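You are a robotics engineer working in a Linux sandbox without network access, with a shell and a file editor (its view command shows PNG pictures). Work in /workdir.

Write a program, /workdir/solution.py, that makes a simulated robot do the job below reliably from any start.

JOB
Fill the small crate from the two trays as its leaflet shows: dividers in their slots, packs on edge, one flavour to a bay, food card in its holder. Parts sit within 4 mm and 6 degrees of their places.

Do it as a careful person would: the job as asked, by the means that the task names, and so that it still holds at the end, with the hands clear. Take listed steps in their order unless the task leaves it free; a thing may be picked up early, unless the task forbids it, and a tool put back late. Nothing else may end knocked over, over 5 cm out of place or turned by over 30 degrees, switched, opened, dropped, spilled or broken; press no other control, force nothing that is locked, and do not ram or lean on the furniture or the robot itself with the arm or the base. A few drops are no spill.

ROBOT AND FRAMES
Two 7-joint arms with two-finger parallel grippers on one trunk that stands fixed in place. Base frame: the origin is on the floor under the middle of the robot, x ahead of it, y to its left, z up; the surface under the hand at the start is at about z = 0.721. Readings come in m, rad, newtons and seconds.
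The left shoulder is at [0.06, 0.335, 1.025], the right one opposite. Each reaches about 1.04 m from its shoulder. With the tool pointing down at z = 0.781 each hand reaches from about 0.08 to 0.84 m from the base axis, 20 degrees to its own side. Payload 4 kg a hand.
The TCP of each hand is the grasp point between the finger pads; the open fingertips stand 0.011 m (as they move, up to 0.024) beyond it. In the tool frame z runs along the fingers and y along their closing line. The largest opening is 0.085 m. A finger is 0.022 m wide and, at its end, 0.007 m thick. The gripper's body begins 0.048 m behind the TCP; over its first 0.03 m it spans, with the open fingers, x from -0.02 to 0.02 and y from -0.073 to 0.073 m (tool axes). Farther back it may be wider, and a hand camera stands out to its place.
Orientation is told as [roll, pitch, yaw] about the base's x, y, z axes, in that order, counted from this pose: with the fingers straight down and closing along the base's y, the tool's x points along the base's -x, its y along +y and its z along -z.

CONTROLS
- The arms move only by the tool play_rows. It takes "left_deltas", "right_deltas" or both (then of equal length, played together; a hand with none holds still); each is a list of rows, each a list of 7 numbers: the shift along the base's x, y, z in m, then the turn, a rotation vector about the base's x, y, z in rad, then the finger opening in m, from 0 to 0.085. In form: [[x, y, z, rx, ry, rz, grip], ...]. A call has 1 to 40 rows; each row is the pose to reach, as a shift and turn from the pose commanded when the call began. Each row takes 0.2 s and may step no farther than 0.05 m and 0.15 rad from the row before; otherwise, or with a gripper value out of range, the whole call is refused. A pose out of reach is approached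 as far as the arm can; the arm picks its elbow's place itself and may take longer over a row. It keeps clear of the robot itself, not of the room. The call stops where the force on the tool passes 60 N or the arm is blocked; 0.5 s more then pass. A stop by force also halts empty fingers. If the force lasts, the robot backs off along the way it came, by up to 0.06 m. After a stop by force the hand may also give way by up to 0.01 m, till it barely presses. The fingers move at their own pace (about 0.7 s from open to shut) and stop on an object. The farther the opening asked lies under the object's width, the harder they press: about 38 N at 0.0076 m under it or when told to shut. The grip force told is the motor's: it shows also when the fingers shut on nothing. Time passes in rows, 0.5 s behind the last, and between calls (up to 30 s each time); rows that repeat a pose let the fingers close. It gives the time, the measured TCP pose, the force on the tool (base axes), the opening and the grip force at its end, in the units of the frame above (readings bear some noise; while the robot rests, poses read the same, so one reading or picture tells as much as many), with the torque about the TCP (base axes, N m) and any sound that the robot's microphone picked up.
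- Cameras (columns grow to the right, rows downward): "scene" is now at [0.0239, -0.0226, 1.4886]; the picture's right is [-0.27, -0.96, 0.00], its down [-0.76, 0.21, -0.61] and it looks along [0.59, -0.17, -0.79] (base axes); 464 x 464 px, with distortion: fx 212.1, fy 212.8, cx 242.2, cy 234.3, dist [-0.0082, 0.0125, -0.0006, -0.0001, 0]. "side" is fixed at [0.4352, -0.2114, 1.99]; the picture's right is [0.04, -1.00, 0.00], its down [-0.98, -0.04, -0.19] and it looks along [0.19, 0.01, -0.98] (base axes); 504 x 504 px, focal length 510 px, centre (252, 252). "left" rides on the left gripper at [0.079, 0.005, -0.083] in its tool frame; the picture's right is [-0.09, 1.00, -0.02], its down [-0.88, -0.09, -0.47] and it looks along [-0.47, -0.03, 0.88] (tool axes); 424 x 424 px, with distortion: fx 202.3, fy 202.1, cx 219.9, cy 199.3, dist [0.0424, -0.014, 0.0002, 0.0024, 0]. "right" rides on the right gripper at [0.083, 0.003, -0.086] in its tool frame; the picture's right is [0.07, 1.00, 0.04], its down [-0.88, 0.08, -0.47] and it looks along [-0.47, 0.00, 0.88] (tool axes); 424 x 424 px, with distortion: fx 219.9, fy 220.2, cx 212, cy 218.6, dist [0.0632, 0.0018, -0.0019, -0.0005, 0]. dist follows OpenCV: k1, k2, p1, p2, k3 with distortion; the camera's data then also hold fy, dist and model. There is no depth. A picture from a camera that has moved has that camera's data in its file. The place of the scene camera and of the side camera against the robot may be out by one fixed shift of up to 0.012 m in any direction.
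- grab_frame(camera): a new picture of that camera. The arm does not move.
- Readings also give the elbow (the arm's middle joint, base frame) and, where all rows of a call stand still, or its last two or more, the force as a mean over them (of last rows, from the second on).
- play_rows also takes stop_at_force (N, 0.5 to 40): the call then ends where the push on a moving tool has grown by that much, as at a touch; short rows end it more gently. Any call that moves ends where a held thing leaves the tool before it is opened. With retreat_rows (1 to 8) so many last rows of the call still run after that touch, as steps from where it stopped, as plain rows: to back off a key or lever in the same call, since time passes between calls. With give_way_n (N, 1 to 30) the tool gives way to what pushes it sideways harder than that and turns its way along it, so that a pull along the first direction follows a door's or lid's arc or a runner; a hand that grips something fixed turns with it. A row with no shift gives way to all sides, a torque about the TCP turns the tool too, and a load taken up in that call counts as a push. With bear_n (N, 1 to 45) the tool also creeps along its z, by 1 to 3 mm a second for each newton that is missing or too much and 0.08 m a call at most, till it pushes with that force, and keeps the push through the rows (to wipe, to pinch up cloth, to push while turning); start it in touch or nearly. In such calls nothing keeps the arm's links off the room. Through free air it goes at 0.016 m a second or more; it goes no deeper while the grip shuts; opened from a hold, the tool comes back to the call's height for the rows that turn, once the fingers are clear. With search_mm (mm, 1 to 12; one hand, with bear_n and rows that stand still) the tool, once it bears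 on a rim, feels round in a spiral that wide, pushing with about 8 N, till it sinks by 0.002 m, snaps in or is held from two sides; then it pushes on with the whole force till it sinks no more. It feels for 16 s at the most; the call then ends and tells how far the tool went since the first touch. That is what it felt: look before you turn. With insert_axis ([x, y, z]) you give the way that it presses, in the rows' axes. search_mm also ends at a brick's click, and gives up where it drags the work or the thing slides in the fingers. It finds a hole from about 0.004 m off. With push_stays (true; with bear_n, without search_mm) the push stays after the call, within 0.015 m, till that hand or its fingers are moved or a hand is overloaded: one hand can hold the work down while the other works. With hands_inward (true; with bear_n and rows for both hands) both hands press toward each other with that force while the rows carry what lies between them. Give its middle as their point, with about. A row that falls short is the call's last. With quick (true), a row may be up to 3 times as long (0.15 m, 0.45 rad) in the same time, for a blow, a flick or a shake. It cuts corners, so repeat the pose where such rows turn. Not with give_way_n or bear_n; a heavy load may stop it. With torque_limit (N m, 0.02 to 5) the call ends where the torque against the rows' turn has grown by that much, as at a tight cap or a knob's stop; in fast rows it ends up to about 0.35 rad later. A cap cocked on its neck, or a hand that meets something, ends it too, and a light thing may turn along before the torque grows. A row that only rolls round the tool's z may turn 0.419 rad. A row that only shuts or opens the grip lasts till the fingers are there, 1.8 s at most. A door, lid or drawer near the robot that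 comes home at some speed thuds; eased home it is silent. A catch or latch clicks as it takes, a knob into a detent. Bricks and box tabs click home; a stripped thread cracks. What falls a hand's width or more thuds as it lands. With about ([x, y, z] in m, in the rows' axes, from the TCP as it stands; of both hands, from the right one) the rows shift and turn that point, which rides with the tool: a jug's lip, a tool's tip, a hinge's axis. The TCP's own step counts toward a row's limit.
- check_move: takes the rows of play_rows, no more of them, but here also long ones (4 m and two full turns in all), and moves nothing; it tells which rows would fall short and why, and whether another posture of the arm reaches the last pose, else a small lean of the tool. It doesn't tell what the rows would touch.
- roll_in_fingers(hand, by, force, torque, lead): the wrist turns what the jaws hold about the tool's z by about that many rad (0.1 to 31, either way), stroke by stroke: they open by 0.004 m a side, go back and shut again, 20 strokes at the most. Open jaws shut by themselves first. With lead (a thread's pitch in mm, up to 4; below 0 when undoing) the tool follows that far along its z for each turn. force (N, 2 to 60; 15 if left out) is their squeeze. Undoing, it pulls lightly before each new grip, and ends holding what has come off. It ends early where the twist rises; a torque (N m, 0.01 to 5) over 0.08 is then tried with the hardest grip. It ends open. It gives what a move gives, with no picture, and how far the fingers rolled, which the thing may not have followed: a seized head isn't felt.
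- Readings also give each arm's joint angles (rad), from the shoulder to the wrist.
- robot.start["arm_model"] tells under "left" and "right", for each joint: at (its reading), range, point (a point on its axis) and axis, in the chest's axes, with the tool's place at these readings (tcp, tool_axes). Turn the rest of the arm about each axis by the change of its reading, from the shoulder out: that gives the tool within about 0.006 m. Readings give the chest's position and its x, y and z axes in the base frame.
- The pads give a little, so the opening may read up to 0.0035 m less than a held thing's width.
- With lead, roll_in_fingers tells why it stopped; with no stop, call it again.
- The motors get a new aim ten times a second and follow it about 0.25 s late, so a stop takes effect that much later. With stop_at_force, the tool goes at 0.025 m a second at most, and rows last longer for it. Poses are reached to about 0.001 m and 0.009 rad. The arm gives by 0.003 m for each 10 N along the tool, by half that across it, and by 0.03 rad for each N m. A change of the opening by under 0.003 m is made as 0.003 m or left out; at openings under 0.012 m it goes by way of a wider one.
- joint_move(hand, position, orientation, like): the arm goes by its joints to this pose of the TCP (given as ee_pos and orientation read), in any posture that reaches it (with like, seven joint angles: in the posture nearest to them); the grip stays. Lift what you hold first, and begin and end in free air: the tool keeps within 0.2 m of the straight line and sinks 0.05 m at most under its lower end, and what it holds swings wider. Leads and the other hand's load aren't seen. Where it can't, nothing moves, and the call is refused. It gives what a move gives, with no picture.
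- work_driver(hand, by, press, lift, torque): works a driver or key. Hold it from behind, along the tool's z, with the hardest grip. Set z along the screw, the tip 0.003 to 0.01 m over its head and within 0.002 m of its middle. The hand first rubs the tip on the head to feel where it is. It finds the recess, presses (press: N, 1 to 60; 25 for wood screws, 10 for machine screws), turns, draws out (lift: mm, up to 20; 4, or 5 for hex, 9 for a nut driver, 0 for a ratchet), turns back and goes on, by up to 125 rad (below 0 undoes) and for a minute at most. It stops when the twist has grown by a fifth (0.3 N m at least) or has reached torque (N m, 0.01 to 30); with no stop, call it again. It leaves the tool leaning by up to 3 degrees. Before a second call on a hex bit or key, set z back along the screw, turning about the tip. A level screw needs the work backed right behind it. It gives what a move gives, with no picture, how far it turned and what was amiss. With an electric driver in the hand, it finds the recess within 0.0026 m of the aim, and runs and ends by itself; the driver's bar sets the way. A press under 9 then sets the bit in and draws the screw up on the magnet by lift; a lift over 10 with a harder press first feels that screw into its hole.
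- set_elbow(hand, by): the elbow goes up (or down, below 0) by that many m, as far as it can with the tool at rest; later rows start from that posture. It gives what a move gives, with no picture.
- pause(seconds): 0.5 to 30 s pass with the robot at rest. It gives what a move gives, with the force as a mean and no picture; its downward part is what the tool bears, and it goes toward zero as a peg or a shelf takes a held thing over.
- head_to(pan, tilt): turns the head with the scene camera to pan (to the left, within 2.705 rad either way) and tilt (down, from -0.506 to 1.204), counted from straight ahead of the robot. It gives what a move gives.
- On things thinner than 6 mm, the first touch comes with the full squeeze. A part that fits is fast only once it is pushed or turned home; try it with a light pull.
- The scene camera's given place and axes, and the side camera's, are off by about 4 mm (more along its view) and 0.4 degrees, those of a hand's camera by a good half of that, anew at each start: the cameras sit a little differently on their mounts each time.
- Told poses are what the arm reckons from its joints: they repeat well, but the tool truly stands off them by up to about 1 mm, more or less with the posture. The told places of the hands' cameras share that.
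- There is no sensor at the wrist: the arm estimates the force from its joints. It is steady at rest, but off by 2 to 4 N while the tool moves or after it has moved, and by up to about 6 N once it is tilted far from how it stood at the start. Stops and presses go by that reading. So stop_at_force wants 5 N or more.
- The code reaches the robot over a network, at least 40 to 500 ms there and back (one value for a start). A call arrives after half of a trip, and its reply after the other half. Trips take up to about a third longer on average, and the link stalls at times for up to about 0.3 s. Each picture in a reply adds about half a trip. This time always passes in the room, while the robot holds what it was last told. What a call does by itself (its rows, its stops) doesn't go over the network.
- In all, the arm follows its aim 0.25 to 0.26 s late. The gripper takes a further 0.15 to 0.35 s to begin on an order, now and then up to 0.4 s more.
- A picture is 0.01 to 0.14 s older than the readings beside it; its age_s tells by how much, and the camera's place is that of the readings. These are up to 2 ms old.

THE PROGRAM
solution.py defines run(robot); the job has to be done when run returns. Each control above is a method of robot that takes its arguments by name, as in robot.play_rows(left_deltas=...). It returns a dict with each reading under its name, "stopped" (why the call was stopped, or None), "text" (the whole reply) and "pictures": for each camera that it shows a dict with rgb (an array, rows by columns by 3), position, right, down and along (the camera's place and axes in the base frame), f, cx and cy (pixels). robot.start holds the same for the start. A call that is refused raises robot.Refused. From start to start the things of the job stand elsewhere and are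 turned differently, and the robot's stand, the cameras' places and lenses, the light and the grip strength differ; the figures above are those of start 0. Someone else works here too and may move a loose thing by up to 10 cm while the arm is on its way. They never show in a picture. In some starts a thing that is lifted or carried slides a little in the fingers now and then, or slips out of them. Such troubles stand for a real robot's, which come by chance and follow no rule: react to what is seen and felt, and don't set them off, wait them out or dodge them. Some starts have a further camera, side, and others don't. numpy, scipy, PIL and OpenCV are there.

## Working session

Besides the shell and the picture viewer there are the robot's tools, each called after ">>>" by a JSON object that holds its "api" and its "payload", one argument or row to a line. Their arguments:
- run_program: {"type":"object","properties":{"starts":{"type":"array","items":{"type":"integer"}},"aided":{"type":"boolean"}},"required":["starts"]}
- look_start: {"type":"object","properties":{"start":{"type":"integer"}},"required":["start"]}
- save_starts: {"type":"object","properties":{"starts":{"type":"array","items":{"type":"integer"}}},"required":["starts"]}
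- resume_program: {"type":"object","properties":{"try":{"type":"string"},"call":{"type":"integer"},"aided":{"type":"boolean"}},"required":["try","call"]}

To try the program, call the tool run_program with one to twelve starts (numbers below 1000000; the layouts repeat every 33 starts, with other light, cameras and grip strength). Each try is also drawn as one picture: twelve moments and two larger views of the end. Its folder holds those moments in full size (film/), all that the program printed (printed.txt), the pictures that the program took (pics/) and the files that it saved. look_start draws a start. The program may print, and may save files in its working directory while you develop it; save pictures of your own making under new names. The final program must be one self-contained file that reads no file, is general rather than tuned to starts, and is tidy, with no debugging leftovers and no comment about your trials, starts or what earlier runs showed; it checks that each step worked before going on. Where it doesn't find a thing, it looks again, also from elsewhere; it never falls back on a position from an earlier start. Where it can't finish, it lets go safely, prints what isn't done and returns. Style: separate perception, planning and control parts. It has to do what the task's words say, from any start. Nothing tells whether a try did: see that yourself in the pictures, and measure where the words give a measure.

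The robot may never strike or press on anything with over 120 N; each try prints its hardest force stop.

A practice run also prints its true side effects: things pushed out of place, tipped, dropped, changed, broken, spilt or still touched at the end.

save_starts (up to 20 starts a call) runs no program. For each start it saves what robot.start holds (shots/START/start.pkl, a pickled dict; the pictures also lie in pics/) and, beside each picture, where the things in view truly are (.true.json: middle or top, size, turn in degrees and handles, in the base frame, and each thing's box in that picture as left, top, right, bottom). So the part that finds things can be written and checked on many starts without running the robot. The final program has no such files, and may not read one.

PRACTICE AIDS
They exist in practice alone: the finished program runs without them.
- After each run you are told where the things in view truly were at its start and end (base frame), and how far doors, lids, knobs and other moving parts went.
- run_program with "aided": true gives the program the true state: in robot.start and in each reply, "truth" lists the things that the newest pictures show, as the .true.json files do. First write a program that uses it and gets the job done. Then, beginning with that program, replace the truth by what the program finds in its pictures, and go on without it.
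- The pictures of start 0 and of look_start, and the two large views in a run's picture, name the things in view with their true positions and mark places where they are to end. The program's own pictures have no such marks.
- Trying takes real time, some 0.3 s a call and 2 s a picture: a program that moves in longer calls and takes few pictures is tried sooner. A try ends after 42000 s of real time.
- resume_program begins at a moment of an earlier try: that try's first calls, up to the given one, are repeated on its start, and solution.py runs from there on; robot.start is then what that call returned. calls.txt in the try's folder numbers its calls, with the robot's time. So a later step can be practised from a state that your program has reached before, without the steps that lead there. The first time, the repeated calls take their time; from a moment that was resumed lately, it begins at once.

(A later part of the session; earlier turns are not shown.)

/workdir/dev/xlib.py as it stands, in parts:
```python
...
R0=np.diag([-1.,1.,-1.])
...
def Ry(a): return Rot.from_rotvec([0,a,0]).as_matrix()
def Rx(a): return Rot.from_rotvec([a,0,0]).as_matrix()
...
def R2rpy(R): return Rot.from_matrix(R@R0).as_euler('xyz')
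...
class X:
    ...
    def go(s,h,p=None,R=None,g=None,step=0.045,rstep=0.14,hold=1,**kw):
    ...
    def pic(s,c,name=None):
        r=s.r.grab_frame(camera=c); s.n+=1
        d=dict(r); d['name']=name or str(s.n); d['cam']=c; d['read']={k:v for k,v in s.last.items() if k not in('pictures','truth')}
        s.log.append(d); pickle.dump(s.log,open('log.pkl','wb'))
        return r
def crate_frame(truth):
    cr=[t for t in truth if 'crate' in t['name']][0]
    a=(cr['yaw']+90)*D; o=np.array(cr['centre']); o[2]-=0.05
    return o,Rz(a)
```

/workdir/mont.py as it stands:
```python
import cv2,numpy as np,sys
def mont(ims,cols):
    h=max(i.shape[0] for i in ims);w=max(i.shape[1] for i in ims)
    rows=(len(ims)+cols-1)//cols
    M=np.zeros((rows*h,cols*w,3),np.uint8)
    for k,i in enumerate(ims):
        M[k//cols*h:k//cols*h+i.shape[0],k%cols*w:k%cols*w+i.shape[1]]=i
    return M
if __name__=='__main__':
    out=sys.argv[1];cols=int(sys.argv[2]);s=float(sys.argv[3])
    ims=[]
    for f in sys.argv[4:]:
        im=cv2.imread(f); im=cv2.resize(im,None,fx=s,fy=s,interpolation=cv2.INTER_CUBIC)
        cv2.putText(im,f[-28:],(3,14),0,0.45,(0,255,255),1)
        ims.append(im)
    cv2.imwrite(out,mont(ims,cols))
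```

View /workdir/v/a.png

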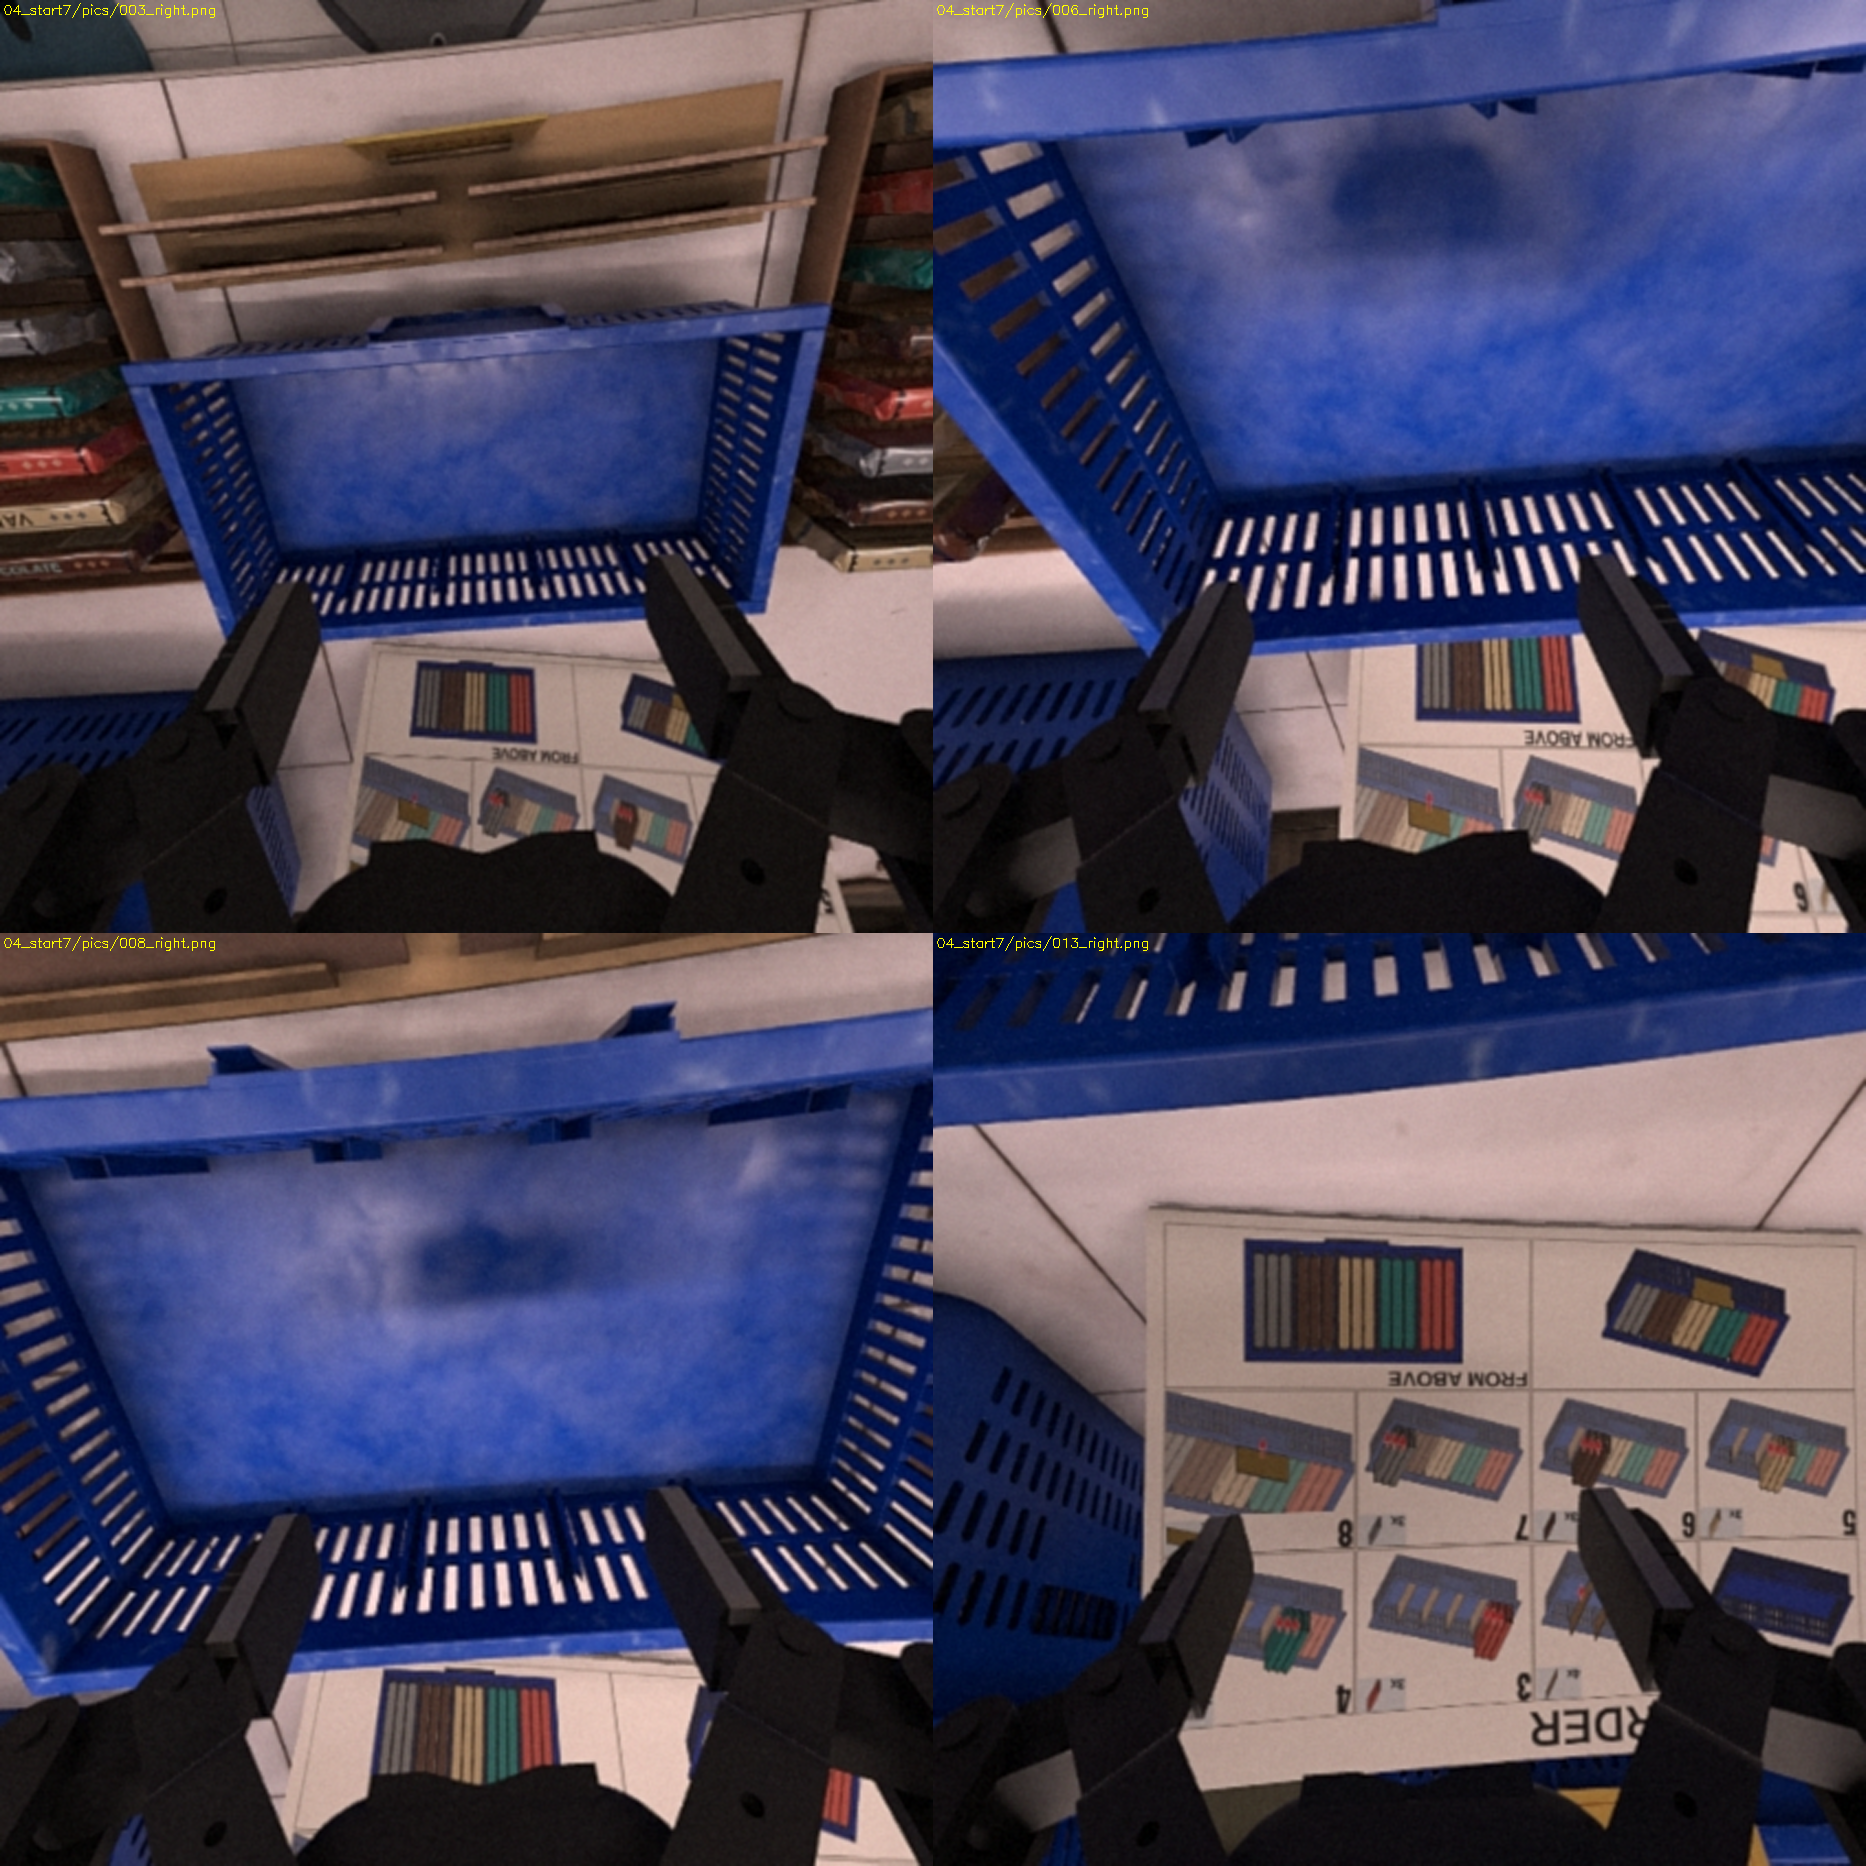

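View /workdir/v/b.png

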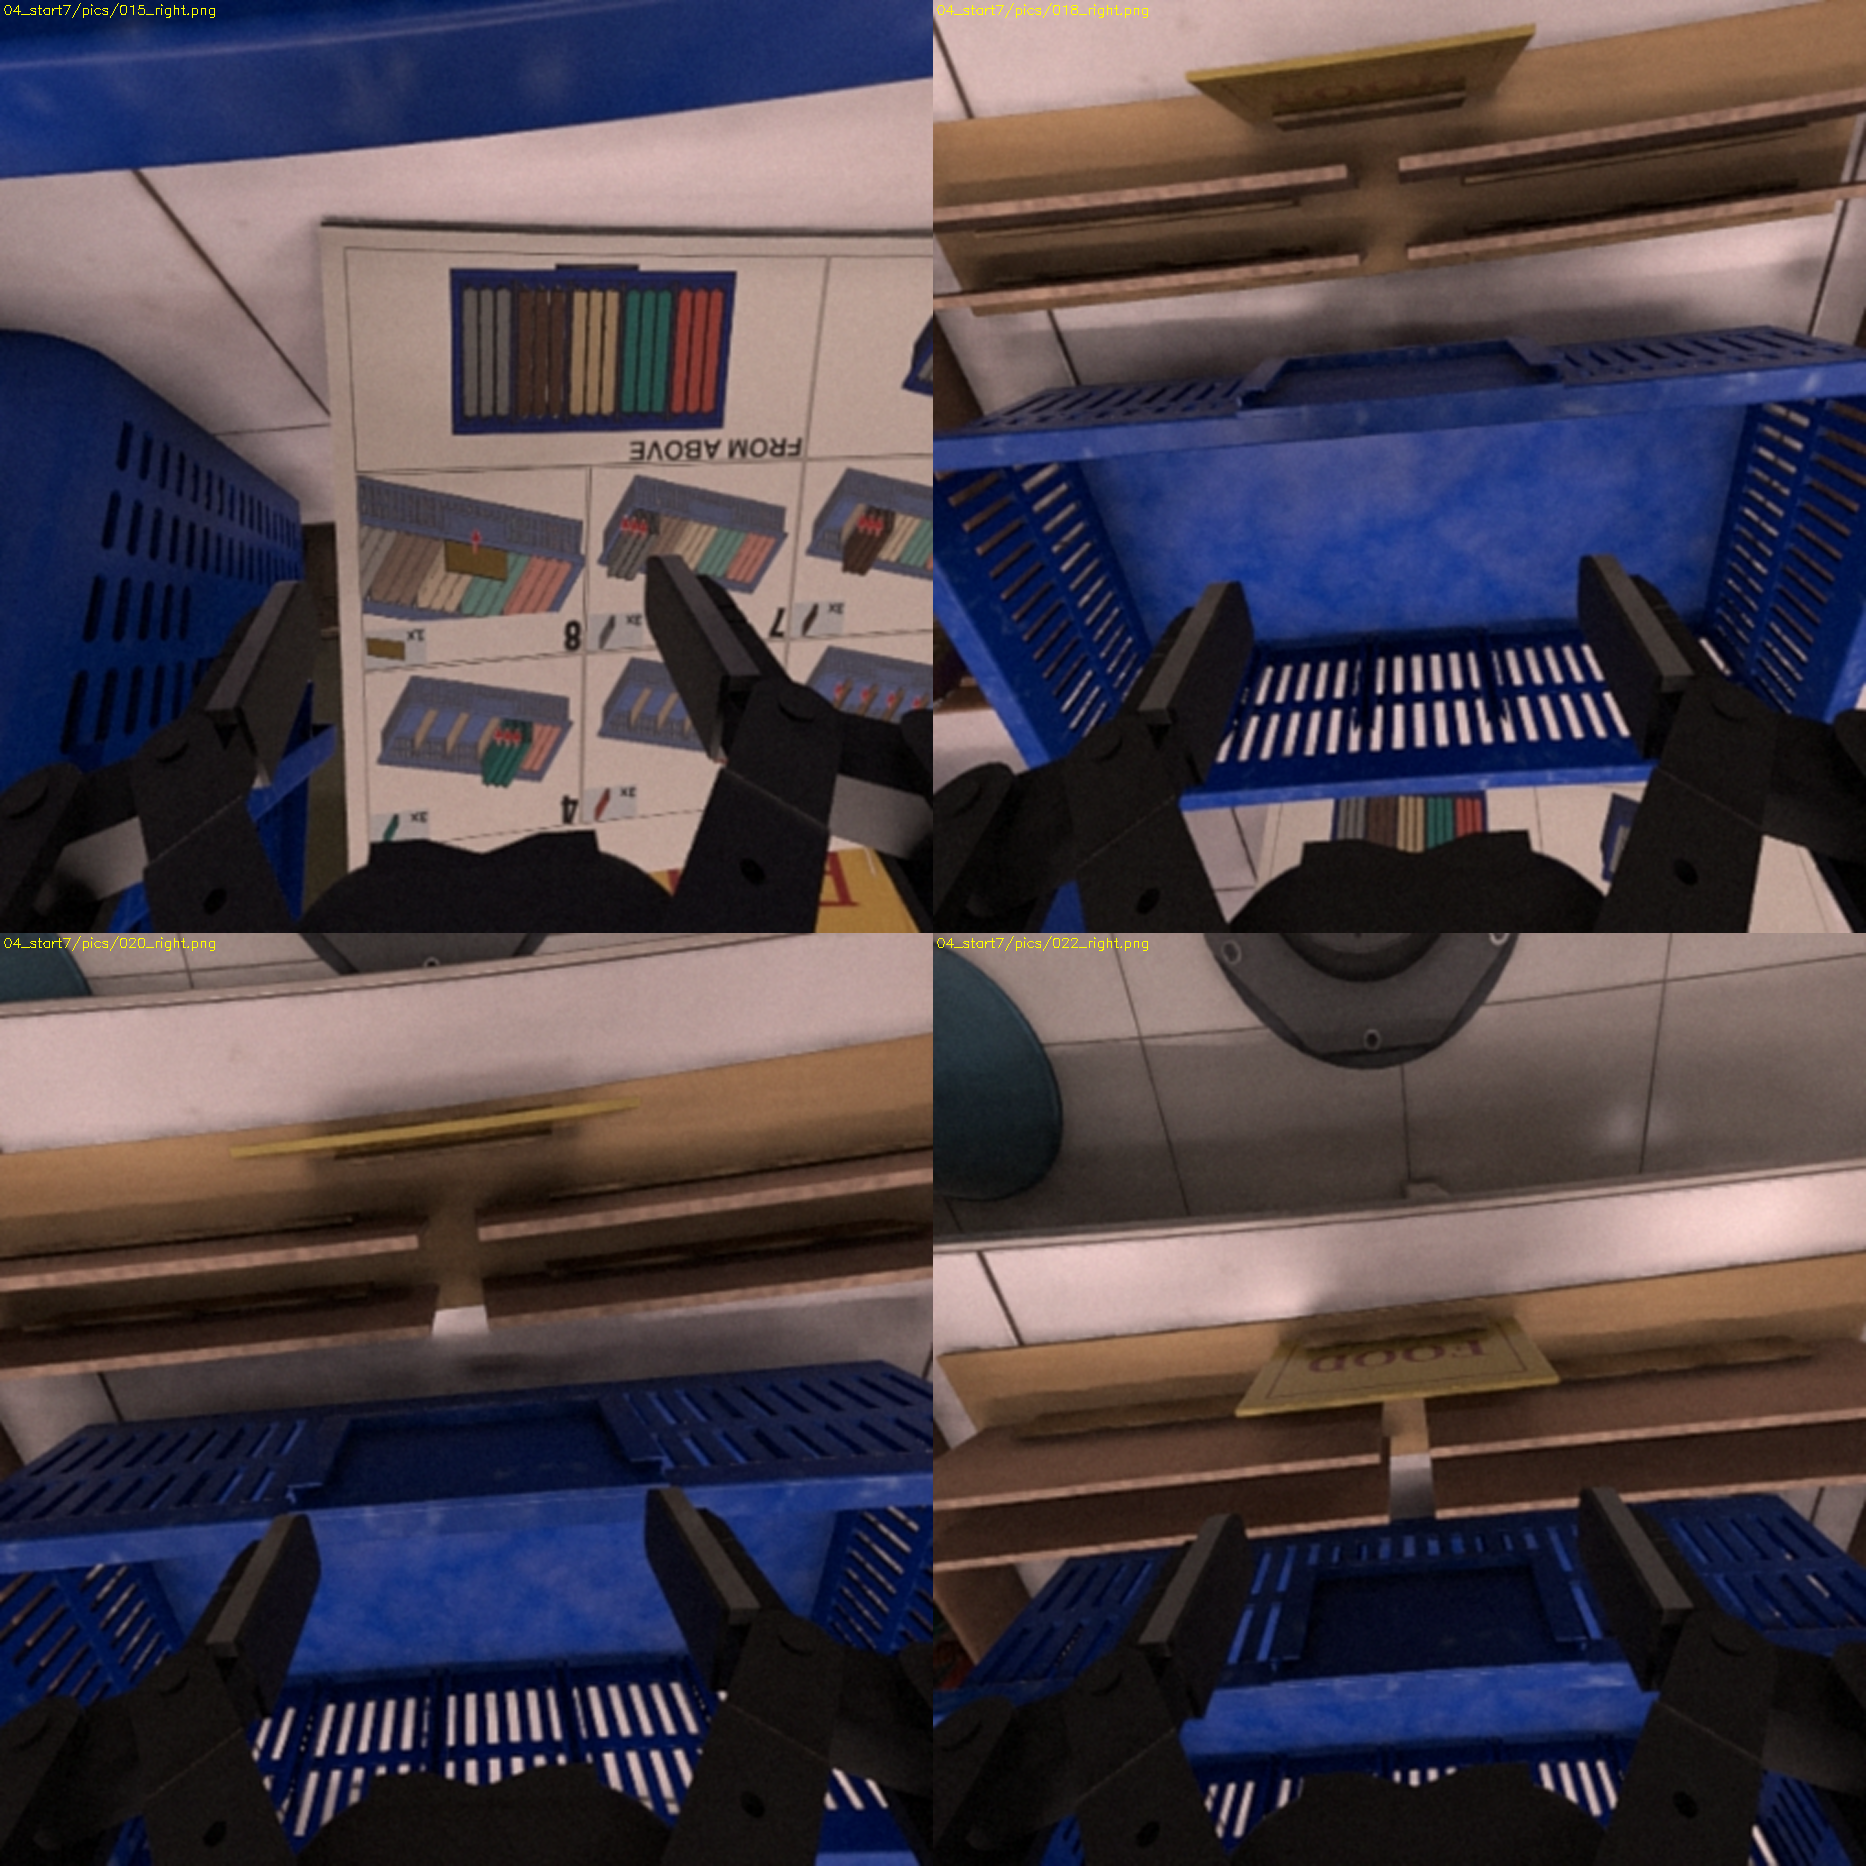

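View /workdir/v/c.png

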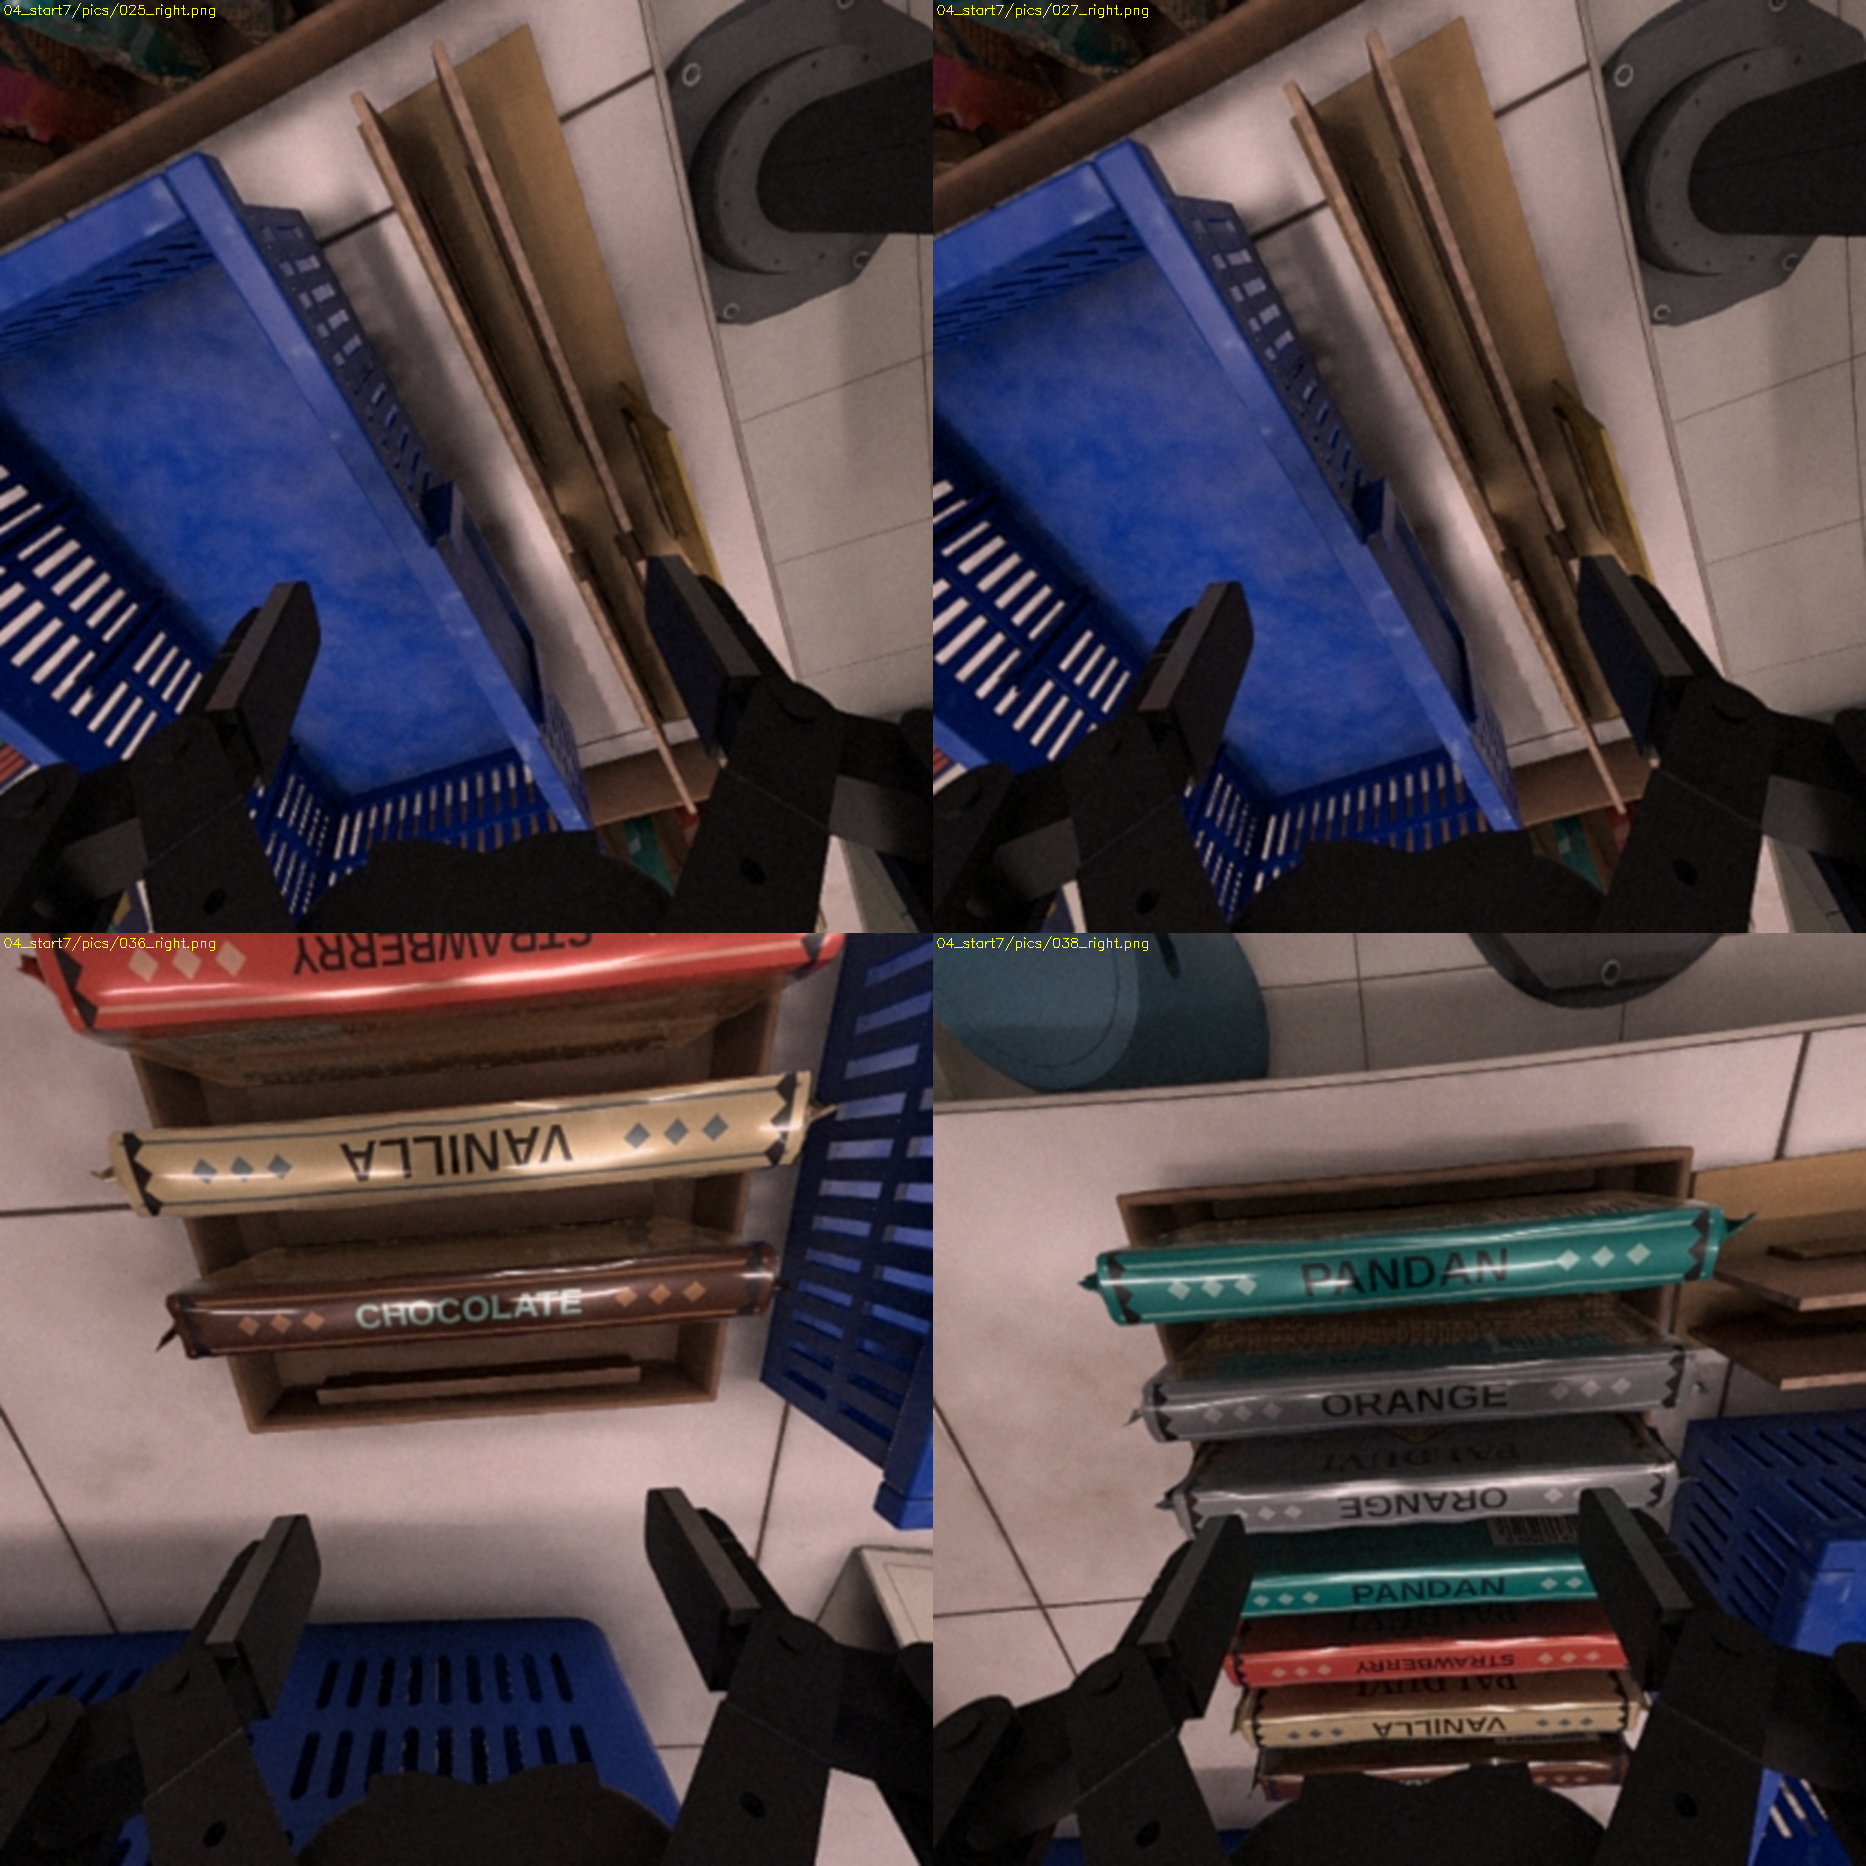

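```bash
cd /workdir; cat > dev/geo.py <<'E'
import numpy as np, cv2, json, pickle
from scipy.spatial.transform import Rotation as Rot
def Rz(a): return Rot.from_rotvec([0,0,a]).as_matrix()
D=np.pi/180
def load(path):
    d=json.load(open(path.replace('.png','.json'))); d['rgb']=cv2.imread(path)[:,:,::-1].copy(); return d
def proj(p,P):
    R=np.array([p['right'],p['down'],p['along']]); q=(np.asarray(P)-p['position'])@R.T
    x=q[...,0]/q[...,2];y=q[...,1]/q[...,2]
    k1,k2,p1,p2,k3=p.get('dist',[0]*5); r=x*x+y*y; s=1+k1*r+k2*r*r+k3*r**3
    xd=x*s+2*p1*x*y+p2*(r+2*x*x); yd=y*s+p1*(r+2*y*y)+2*p2*x*y
    uv=np.stack([p['f']*xd+p['cx'],p.get('fy',p['f'])*yd+p['cy']],-1)
    uv[(q[...,2]<0.01)|(r>3)]=-1000
    return uv
def rect(p,o,C,axis,val,ur,vr,s,gain=1.0,grid=10,gam=0.7):
    # plane axis=val (mm) in frame (o,C); u,v the other two
    u=np.arange(ur[0],ur[1],1/s); v=np.arange(vr[0],vr[1],1/s)
    U,V=np.meshgrid(u,v); P=np.zeros(U.shape+(3,))
    a,b={2:(1,0),0:(1,2),1:(0,2)}[axis]
    P[...,a]=U;P[...,b]=V;P[...,axis]=val
    uv=proj(p,o+P@C.T/1000).astype(np.float32)
    im=cv2.remap(p['rgb'],uv[...,0]-p.get('off',0),uv[...,1]-p.get('off',0),cv2.INTER_CUBIC)
    im=(np.clip(im/255.*gain,0,1)**gam*255).astype(np.uint8)[:,:,::-1].copy()
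    if grid:
        for g in range(int(np.ceil(ur[0]/grid))*grid,int(ur[1]),grid):
            x=int((g-ur[0])*s); cv2.line(im,(x,0),(x,12),(0,255,255),1); cv2.putText(im,str(g),(x-12,26),0,0.4,(0,255,255),1)
            for h in range(int(np.ceil(vr[0]/grid))*grid,int(vr[1]),grid):
                cv2.circle(im,(x,int((h-vr[0])*s)),1,(0,255,255),-1)
        for g in range(int(np.ceil(vr[0]/grid))*grid,int(vr[1]),grid):
            y=int((g-vr[0])*s); cv2.line(im,(0,y),(12,y),(0,255,255),1); cv2.putText(im,str(g),(14,y+4),0,0.4,(0,255,255),1)
    return im
E
cat > dev/x2.py <<'E'
def run(robot):
    x=X(robot)
    tr=robot.start['truth']
    o,C=crate_frame(tr)
    W=lambda *p:o+C@np.array(p)
    def jm(h,p,R,like=None):
        kw={} if like is None else {'like':like}
        r=robot.joint_move(hand=h,position=list(map(float,p)),orientation=list(map(float,R2rpy(R))),**kw); x.last=r; x.cmd[h]=(np.array(p),R); print('JM',r['text'])
    def cam(h,c,R,name=None):
        # put the camera at crate point c
        p=W(*c)-C@R@np.array([0.081,0.003,-0.085]); x.go(h,p,C@R); x.pic(h,name)
    F=lambda yaw,lean=0,side=0:Rx(side*D)@Ry(-lean*D)@Rz(yaw*D)@R0
    x.go('left',[0.25,0.55,1.1])
    print(robot.check_move(right_deltas=[[0.9,0,0,0,0,0,0.08]]))
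    jm('right',W(-0.1,-0.1,0.25),C@F(180),[0.1,0.6,0,1.3,0,1.2,0])
    h='right'
    cam(h,(0,0,0.42),F(180,28))
    cam(h,(0.0,-0.1,0.30),F(180,28))
    cam(h,(0.0,0.1,0.30),F(180,28))
    cam(h,(0.03,0.037,0.205),F(180,20))
    cam(h,(0.09,0.037,0.205),F(180,25))
    cam(h,(0.09,-0.037,0.205),F(180,25))
    cam(h,(0.09,-0.112,0.205),F(180,25))
    cam(h,(0.09,-0.19,0.205),F(180,25))
    cam(h,(0.03,-0.112,0.205),F(180,0))
    cam(h,(-0.09,-0.112,0.205),F(180,10))
    cam(h,(-0.09,-0.037,0.205),F(180,10))
    cam(h,(-0.125,-0.05,0.205),F(180,10))
    cam(h,(-0.125,0.05,0.205),F(180,10))
    cam(h,(-0.2,0.0,0.205),F(180,10))
    cam(h,(-0.12,0.09,0.195),F(-90,0))
    cam(h,(-0.16,0.09,0.195),F(-90,0))
    cam(h,(0.0,0.0,0.195),F(-90,10))
    cam(h,(0.0,-0.12,0.195),F(-90,0))
    cam(h,(0.07,-0.26,0.195),F(-90,0))
    cam(h,(0.09,-0.33,0.195),F(-90,5))
    cam(h,(-0.13,-0.30,0.195),F(-90,0))
    cam(h,(-0.05,-0.30,0.35),F(-90,0))
    cam(h,(-0.05,-0.15,0.35),F(-180,0))
    cam(h,(-0.05,-0.15,0.35),F(-270,0))
    cam(h,(-0.12,-0.16,0.195),F(-270,0))
    cam(h,(-0.18,-0.26,0.195),F(-270,0))
    cam(h,(-0.0,-0.12,0.195),F(-270,0))
    cam(h,(-0.1,-0.12,0.3),F(-180,0))
    cam(h,(-0.2,0,0.3),F(-90,0))
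    cam(h,(-0.25,0.03,0.195),F(-20,0))
    cam(h,(-0.22,0.0,0.17),F(0,15))
    cam(h,(-0.05,0.03,0.18),F(0,15))
E
cat dev/xlib.py dev/x2.py > solution.py
```

```text
(no output)
```

>>> {"api": "run_program", "payload": {
  "starts": [3],
  "aided": true
}}

```text
start 3: the program ran to its end; ended at 80 s after 67 calls; force stops 0; side effects: none; picture: runs/005_start3/film.png
truly, at the start (base frame, m): small blue crate middle [0.616, -0.141, 0.767], turned -102.0 degrees; card divider middle [0.484, -0.001, 0.754], turned -102.0 degrees; card divider middle [0.439, -0.212, 0.754], turned 78.0 degrees; card divider middle [0.456, 0.005, 0.754], turned -102.0 degrees; card divider middle [0.41, -0.206, 0.754], turned 78.0 degrees; food card middle [0.405, -0.094, 0.758], turned -102.0 degrees; vanilla tray pack middle [0.496, 0.262, 0.765], turned -95.0 degrees; strawberry tray pack middle [0.536, 0.259, 0.765], turned -95.0 degrees; pandan tray pack middle [0.576, 0.256, 0.765], turned -95.0 degrees; chocolate tray pack middle [0.616, 0.252, 0.765], turned -95.0 degrees; strawberry tray pack middle [0.656, 0.249, 0.765], turned -95.0 degrees; orange tray pack middle [0.696, 0.246, 0.765], turned -95.0 degrees; vanilla tray pack middle [0.372, -0.446, 0.765], turned -111.0 degrees; pandan tray pack middle [0.776, 0.241, 0.765], turned 85.0 degrees; chocolate tray pack middle [0.521, -0.503, 0.765], turned 70.0 degrees; pandan tray pack middle [0.559, -0.516, 0.765], turned 70.0 degrees
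truly, at the end (base frame, m): small blue crate middle [0.682, -0.223, 0.767], turned -97.0 degrees; card divider middle [0.484, -0.001, 0.754], turned -102.0 degrees; card divider middle [0.439, -0.212, 0.754], turned 78.0 degrees; card divider middle [0.456, 0.005, 0.754], turned -102.0 degrees; card divider middle [0.41, -0.206, 0.754], turned 78.0 degrees; food card middle [0.405, -0.094, 0.758], turned -102.0 degrees; vanilla tray pack middle [0.496, 0.262, 0.765], turned -95.0 degrees; strawberry tray pack middle [0.536, 0.259, 0.765], turned -95.0 degrees; pandan tray pack middle [0.576, 0.256, 0.765], turned -95.0 degrees; chocolate tray pack middle [0.616, 0.252, 0.765], turned -95.0 degrees; strawberry tray pack middle [0.656, 0.249, 0.765], turned -95.0 degrees; orange tray pack middle [0.696, 0.246, 0.765], turned -95.0 degrees; vanilla tray pack middle [0.372, -0.446, 0.765], turned -112.0 degrees; pandan tray pack middle [0.776, 0.241, 0.765], turned 85.0 degrees; chocolate tray pack middle [0.521, -0.503, 0.765], turned 70.0 degrees; pandan tray pack middle [0.559, -0.516, 0.765], turned 70.0 degrees
 None [] q [-0.546, 0.897, -0.518, 1.311, 0.463, 1.051, 1.325] 1.0s
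right t=49.8 to [ 0.6229 -0.5626  0.8271] err [ 0.5 -0.8  0.1] [-0.21  0.12  0.01] F [-0.2, -0.9, -0.4] w 0.0853 0.1 stop None [] q [-0.656, 0.92, -0.518, 1.262, 0.48, 0.991, 1.443] 0.8s
right t=52.0 to [ 0.4067 -0.486   0.827 ] err [ 0.1 -0.6 -0.2] [-0.22 -0.19 -0.1 ] F [0.8, -0.5, -0.5] w 0.0853 0.2 stop None [] q [-0.812, 0.567, -0.536, 2.025, 0.464, 0.665, 1.332] 1.2s
right t=53.9 to [ 0.4849 -0.5027  0.982 ] err [0.4 0.2 0.4] [-0.22 -0.19 -0.1 ] F [-0.8, -2.0, -1.3] w 0.0853 0.1 stop None [] q [-0.801, 0.487, -0.637, 1.536, 0.305, 1.216, 1.475] 1.0s
right t=57.4 to [ 0.4573 -0.2576  0.982 ] err [ 0.4 -0.2 -0.5] [-0.14 -0.09  0.11] F [-1.1, -1.6, -0.3] w 0.0853 0.0 stop None [] q [-0.12, 0.321, -0.393, 1.717, 0.136, 1.127, -0.522] 2.0s
right t=60.9 to [ 0.5557 -0.1987  0.982 ] err [ 0.1  0.3 -0.6] [-0.08  0.19 -0.31] F [-2.1, -4.2, -0.6] w 0.0853 0.1 stop None [] q [0.232, 0.538, -0.04, 1.344, 0.021, 1.265, -2.058] 1.9s
right t=62.9 to [ 0.4851 -0.1939  0.827 ] err [-0.1  0.   0. ] [ 0.02  0.11 -0.14] F [0.8, -1.7, -0.5] w 0.0853 0.0 stop None [] q [0.271, 0.604, -0.051, 1.812, 0.042, 0.73, -2.128] 0.9s
right t=64.5 to [ 0.4057 -0.2793  0.827 ] err [ 0.1 -0.2 -0.2] [ 0.14  0.09 -0.19] F [1.1, -0.6, -0.2] w 0.0853 0.0 stop None [] q [0.103, 0.454, -0.049, 2.133, 0.037, 0.559, -1.96] 0.8s
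right t=66.8 to [ 0.6108 -0.1798  0.827 ] err [ 0.4  0.4 -0.3] [-0.08  0.19 -0.08] F [-0.2, -1.5, -0.2] w 0.0853 0.1 stop None [] q [0.251, 0.829, -0.023, 1.325, 0.019, 0.991, -2.061] 1.2s
right t=70.2 to [ 0.4146 -0.2178  0.932 ] err [-0.3 -0.5 -0.4] [-0.16 -0.2   0.11] F [0.9, -2.5, -0.2] w 0.0853 0.0 stop None [] q [-0.11, 0.337, -0.534, 1.909, 0.213, 0.948, -0.733] 1.8s
right t=73.7 to [ 0.4006 -0.178   0.932 ] err [0.8 0.  0.1] [-0.05 -0.22 -0.1 ] F [-0.7, -2.8, -0.3] w 0.0853 0.0 stop None [] q [-0.26, 0.445, -0.929, 1.895, 0.424, 1.009, 0.506] 1.7s
right t=76.5 to [ 0.4448 -0.1051  0.827 ] err [-0.1  0.1  0. ] [-0.07  0.11 -0.03] F [0.0, -2.2, -1.6] w 0.0853 0.0 stop None [] q [-0.087, 0.878, -1.031, 1.792, 0.888, 1.018, 1.279] 1.5s
right t=78.4 to [ 0.4982 -0.119   0.8259] err [ 0.5 -0.1  0.4] [0.05 0.21 0.08] F [-1.3, -1.2, -1.0] w 0.0853 0.1 stop None [] q [-0.04, 0.833, -0.958, 1.869, 1.185, 0.939, 1.403] 1.0s
right t=80.2 to [ 0.6708 -0.125   0.8359] err [ 0.4 -0.9  0.3] [0.05 0.21 0.08] F [-1.5, -1.1, 0.3] w 0.0853 0.1 stop None [] q [-0.038, 1.052, -0.953, 1.279, 1.114, 1.131, 1.892] 1.0s
```

```bash
cd /workdir; P=runs/005_start3/pics; ls $P | grep png | tr '\n' ' '; python3 - <<'E'
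import pickle
L=pickle.load(open('runs/005_start3/log.pkl','rb'))
for d in L:
    print(d['name'],d['read']['time'],[(t['centre'],t['yaw']) for t in d['truth'] if 'crate' in t['name']], len(d['truth']), d['read']['right_ee_pos'])
E
head -c 3000 runs/005_start3/printed.txt; python3 mont.py v/a.png 7 0.68 $(ls $P/*_right.png | tail -n +2)
```

```text
000_left.png 000_right.png 000_scene.png 000_side.png 007_right.png 009_right.png 012_right.png 014_right.png 016_right.png 018_right.png 021_right.png 023_right.png 025_right.png 028_right.png 030_right.png 032_right.png 034_right.png 037_right.png 039_right.png 041_right.png 044_right.png 046_right.png 048_right.png 051_right.png 053_right.png 055_right.png 058_right.png 060_right.png 063_right.png 065_right.png 067_right.png 070_right.png 072_right.png 075_right.png 077_right.png 079_right.png 1 16.1 [([0.616, -0.141, 0.767], -102.0)] 16 [0.5855, -0.1314, 1.0242]
2 18.0 [([0.616, -0.141, 0.767], -102.0)] 16 [0.5646, -0.2293, 0.9038]
3 20.3 [([0.616, -0.141, 0.767], -102.0)] 16 [0.6062, -0.0333, 0.9038]
4 22.0 [([0.616, -0.141, 0.767], -102.0)] 16 [0.6076, -0.0985, 0.8143]
5 23.4 [([0.616, -0.141, 0.767], -102.0)] 16 [0.676, -0.113, 0.8104]
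6 25.0 [([0.616, -0.141, 0.767], -102.0)] 16 [0.6599, -0.1853, 0.8108]
7 26.4 [([0.616, -0.141, 0.767], -102.0)] 16 [0.645, -0.2593, 0.8111]
8 27.9 [([0.612, -0.19, 0.767], -103.0)] 16 [0.6287, -0.3348, 0.811]
9 29.8 [([0.612, -0.19, 0.767], -103.0)] 16 [0.5435, -0.2369, 0.8373]
10 31.6 [([0.612, -0.19, 0.767], -103.0)] 16 [0.4411, -0.2158, 0.8243]
11 33.1 [([0.612, -0.19, 0.767], -103.0)] 16 [0.4574, -0.1424, 0.8236]
12 34.4 [([0.612, -0.19, 0.767], -103.0)] 16 [0.4208, -0.1481, 0.8246]
13 36.0 [([0.612, -0.19, 0.767], -103.0)] 16 [0.4409, -0.049, 0.8242]
14 37.7 [([0.612, -0.19, 0.767], -103.0)] 16 [0.3569, -0.0834, 0.8239]
15 41.2 [([0.612, -0.19, 0.767], -103.0)] 16 [0.4981, -0.107, 0.8266]
16 42.5 [([0.612, -0.19, 0.767], -103.0)] 16 [0.4584, -0.0988, 0.8268]
17 44.5 [([0.682, -0.223, 0.767], -97.0)] 16 [0.6103, -0.2238, 0.8279]
18 46.1 [([0.682, -0.223, 0.767], -97.0)] 16 [0.5713, -0.3373, 0.827]
19 48.2 [([0.682, -0.223, 0.767], -97.0)] 16 [0.6108, -0.4891, 0.8269]
20 49.8 [([0.682, -0.223, 0.767], -97.0)] 16 [0.6234, -0.5634, 0.8272]
21 52.0 [([0.682, -0.223, 0.767], -97.0)] 16 [0.4068, -0.4866, 0.8268]
22 53.9 [([0.682, -0.223, 0.767], -97.0)] 16 [0.4853, -0.5025, 0.9824]
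23 57.4 [([0.682, -0.223, 0.767], -97.0)] 16 [0.4577, -0.2578, 0.9815]
24 60.9 [([0.682, -0.223, 0.767], -97.0)] 16 [0.5558, -0.1984, 0.9814]
25 62.9 [([0.682, -0.223, 0.767], -97.0)] 16 [0.485, -0.1939, 0.827]
26 64.5 [([0.682, -0.223, 0.767], -97.0)] 16 [0.4058, -0.2795, 0.8268]
27 66.8 [([0.682, -0.223, 0.767], -97.0)] 16 [0.6112, -0.1794, 0.8267]
28 70.2 [([0.682, -0.223, 0.767], -97.0)] 16 [0.4143, -0.2183, 0.9316]
29 73.7 [([0.682, -0.223, 0.767], -97.0)] 16 [0.4014, -0.178, 0.9321]
30 76.5 [([0.682, -0.223, 0.767], -97.0)] 16 [0.4447, -0.105, 0.827]
31 78.4 [([0.682, -0.223, 0.767], -97.0)] 16 [0.4987, -0.1191, 0.8263]
32 80.2 [([0.682, -0.223, 0.767], -97.0)] 16 [0.6712, -0.1259, 0.8362]
left t=5.5 to [0.25 0.55 1.1 ] err [-0.2  0.5  0.1] [-0.06 -0.   -0.  ] F [0.5, -1.6, -0.6] w 0.0853 0.0 stop None [] q [-1.895, 0.791, -2.101, 1.712, 0.686, 1.829, 2.979] 3.2s
{'stopped': None, 'text': 'right hand would fall short: row 1 (row 1: joint 4, 7 at its end (1 is at the shoulder); short by 0.642 m and 0.0 rad; no clear posture reaches the last pose from here)', 'right hand would fall short': 'row 1 (row 1: joint 4, 7 at its end (1 is at the shoulder); short by 0.642 m and 0.0 rad; no clear posture reaches the last pose from here)', 'truth': [{'name': 'small blue crate', 'centre': [0.616, -0.141, 0.767], 'size': [0.412, 0.234, 0.1], 'yaw': -102.0, 'tilt': 0, 'foot_top_z': [0.717, 0.817]}, {'name': 'card divider', 'centre': [0.484, -0.001, 0.754], 'size': [0.197, 0.004, 0.062], 'yaw': -102.0, 'tilt': 0, 'foot_top_z': [0.723, 0.785]}, {'name': 'card divider', 'centre': [0.439, -0.212, 0.754], 'size': [0.197, 0.004, 0.062], 'yaw': 78.0, 'tilt': 0, 'foot_top_z': [0.723, 0.785]}, {'name': 'card divider', 'centre': [0.456, 0.005, 0.754], 'size': [0.197, 0.004, 0.062], 'yaw':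 -102.0, 'tilt': 0, 'foot_top_z': [0.723, 0.785]}, {'name': 'card divider', 'centre': [0.41, -0.206, 0.754], 'size': [0.197, 0.004, 0.062], 'yaw': 78.0, 'tilt': 0, 'foot_top_z': [0.723, 0.785]}, {'name': 'food card', 'centre': [0.405, -0.094, 0.758], 'size': [0.11, 0.002, 0.07], 'yaw': -102.0, 'tilt': 0, 'foot_top_z': [0.723, 0.793]}, {'name': 'vanilla tray pack', 'centre': [0.496, 0.262, 0.765], 'size': [0.186, 0.021, 0.088], 'yaw': -95.0, 'tilt': 0, 'foot_top_z': [0.721, 0.809]}, {'name': 'strawberry tray pack', 'centre': [0.536, 0.259, 0.765], 'size': [0.186, 0.021, 0.088], 'yaw': -95.0, 'tilt': 0, 'foot_top_z': [0.721, 0.809]}, {'name': 'pandan tray pack', 'centre': [0.576, 0.256, 0.765], 'size': [0.186, 0.021, 0.088], 'yaw': -95.0, 'tilt': 0, 'foot_top_z': [0.721, 0.809]}, {'name': 'chocolate tray pack', 'centre': [0.616, 0.252, 0.765], 'size': [0.186, 0.021, 0.088], 'yaw': -95.0, 'tilt': 0, 'foot_top_z': [0.721, 0.809]}, {'name': 'strawberry tray pack', 'centre': [0.656, 0.249, 0.765], 'size': [0.186, 0.021, 0.088], 'yaw': -95.0, 'tilt': 0, 'foot_top_z': [0.721, 0.809]}, {'name': 'orange tray pack', 'centre': [0.696, 0.246, 0.765], 'size': [0.186, 0.021, 0.088], 'yaw': -95.0, 'tilt': 0, 'foot_top_z': [0.721, 0.809]}, {'name': 'vanilla tray pack', 'centre': [0.372, -0.446, 0.765], 'size': [0.186, 0.021, 0.088], 'yaw': -111.0, 'tilt': 0, 'foot_top_z': [0.721, 0.809]}, {'name': 'pandan tray pack', 'centre': [0.776, 0.241, 0.765], 'size': [0.186, 0.021, 0.088], 'yaw': 85.0, 'tilt': 0, 'foot_top_z': [0.721, 0.809]}, {'name': 'chocolate tray pack', 'centre': [0.521, -0.503, 0.765], 'size': [0.186, 0.021, 0.088], 'yaw': 70.0, 'tilt': 0, 'foot_top_z': [0.721, 0.809]}, {'name': 'pandan tray pack', 'centre': [0.559, -0.516, 0.765], 'size': [0.186, 0.021, 0.088], 'yaw': 70.0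, 'tilt': 0, 'foot_top_z': [0.721, 0.809]}], 'pictures': {}}
JM time: 14.5
left_ee_pos: [0.2501, 0.5502, 
```

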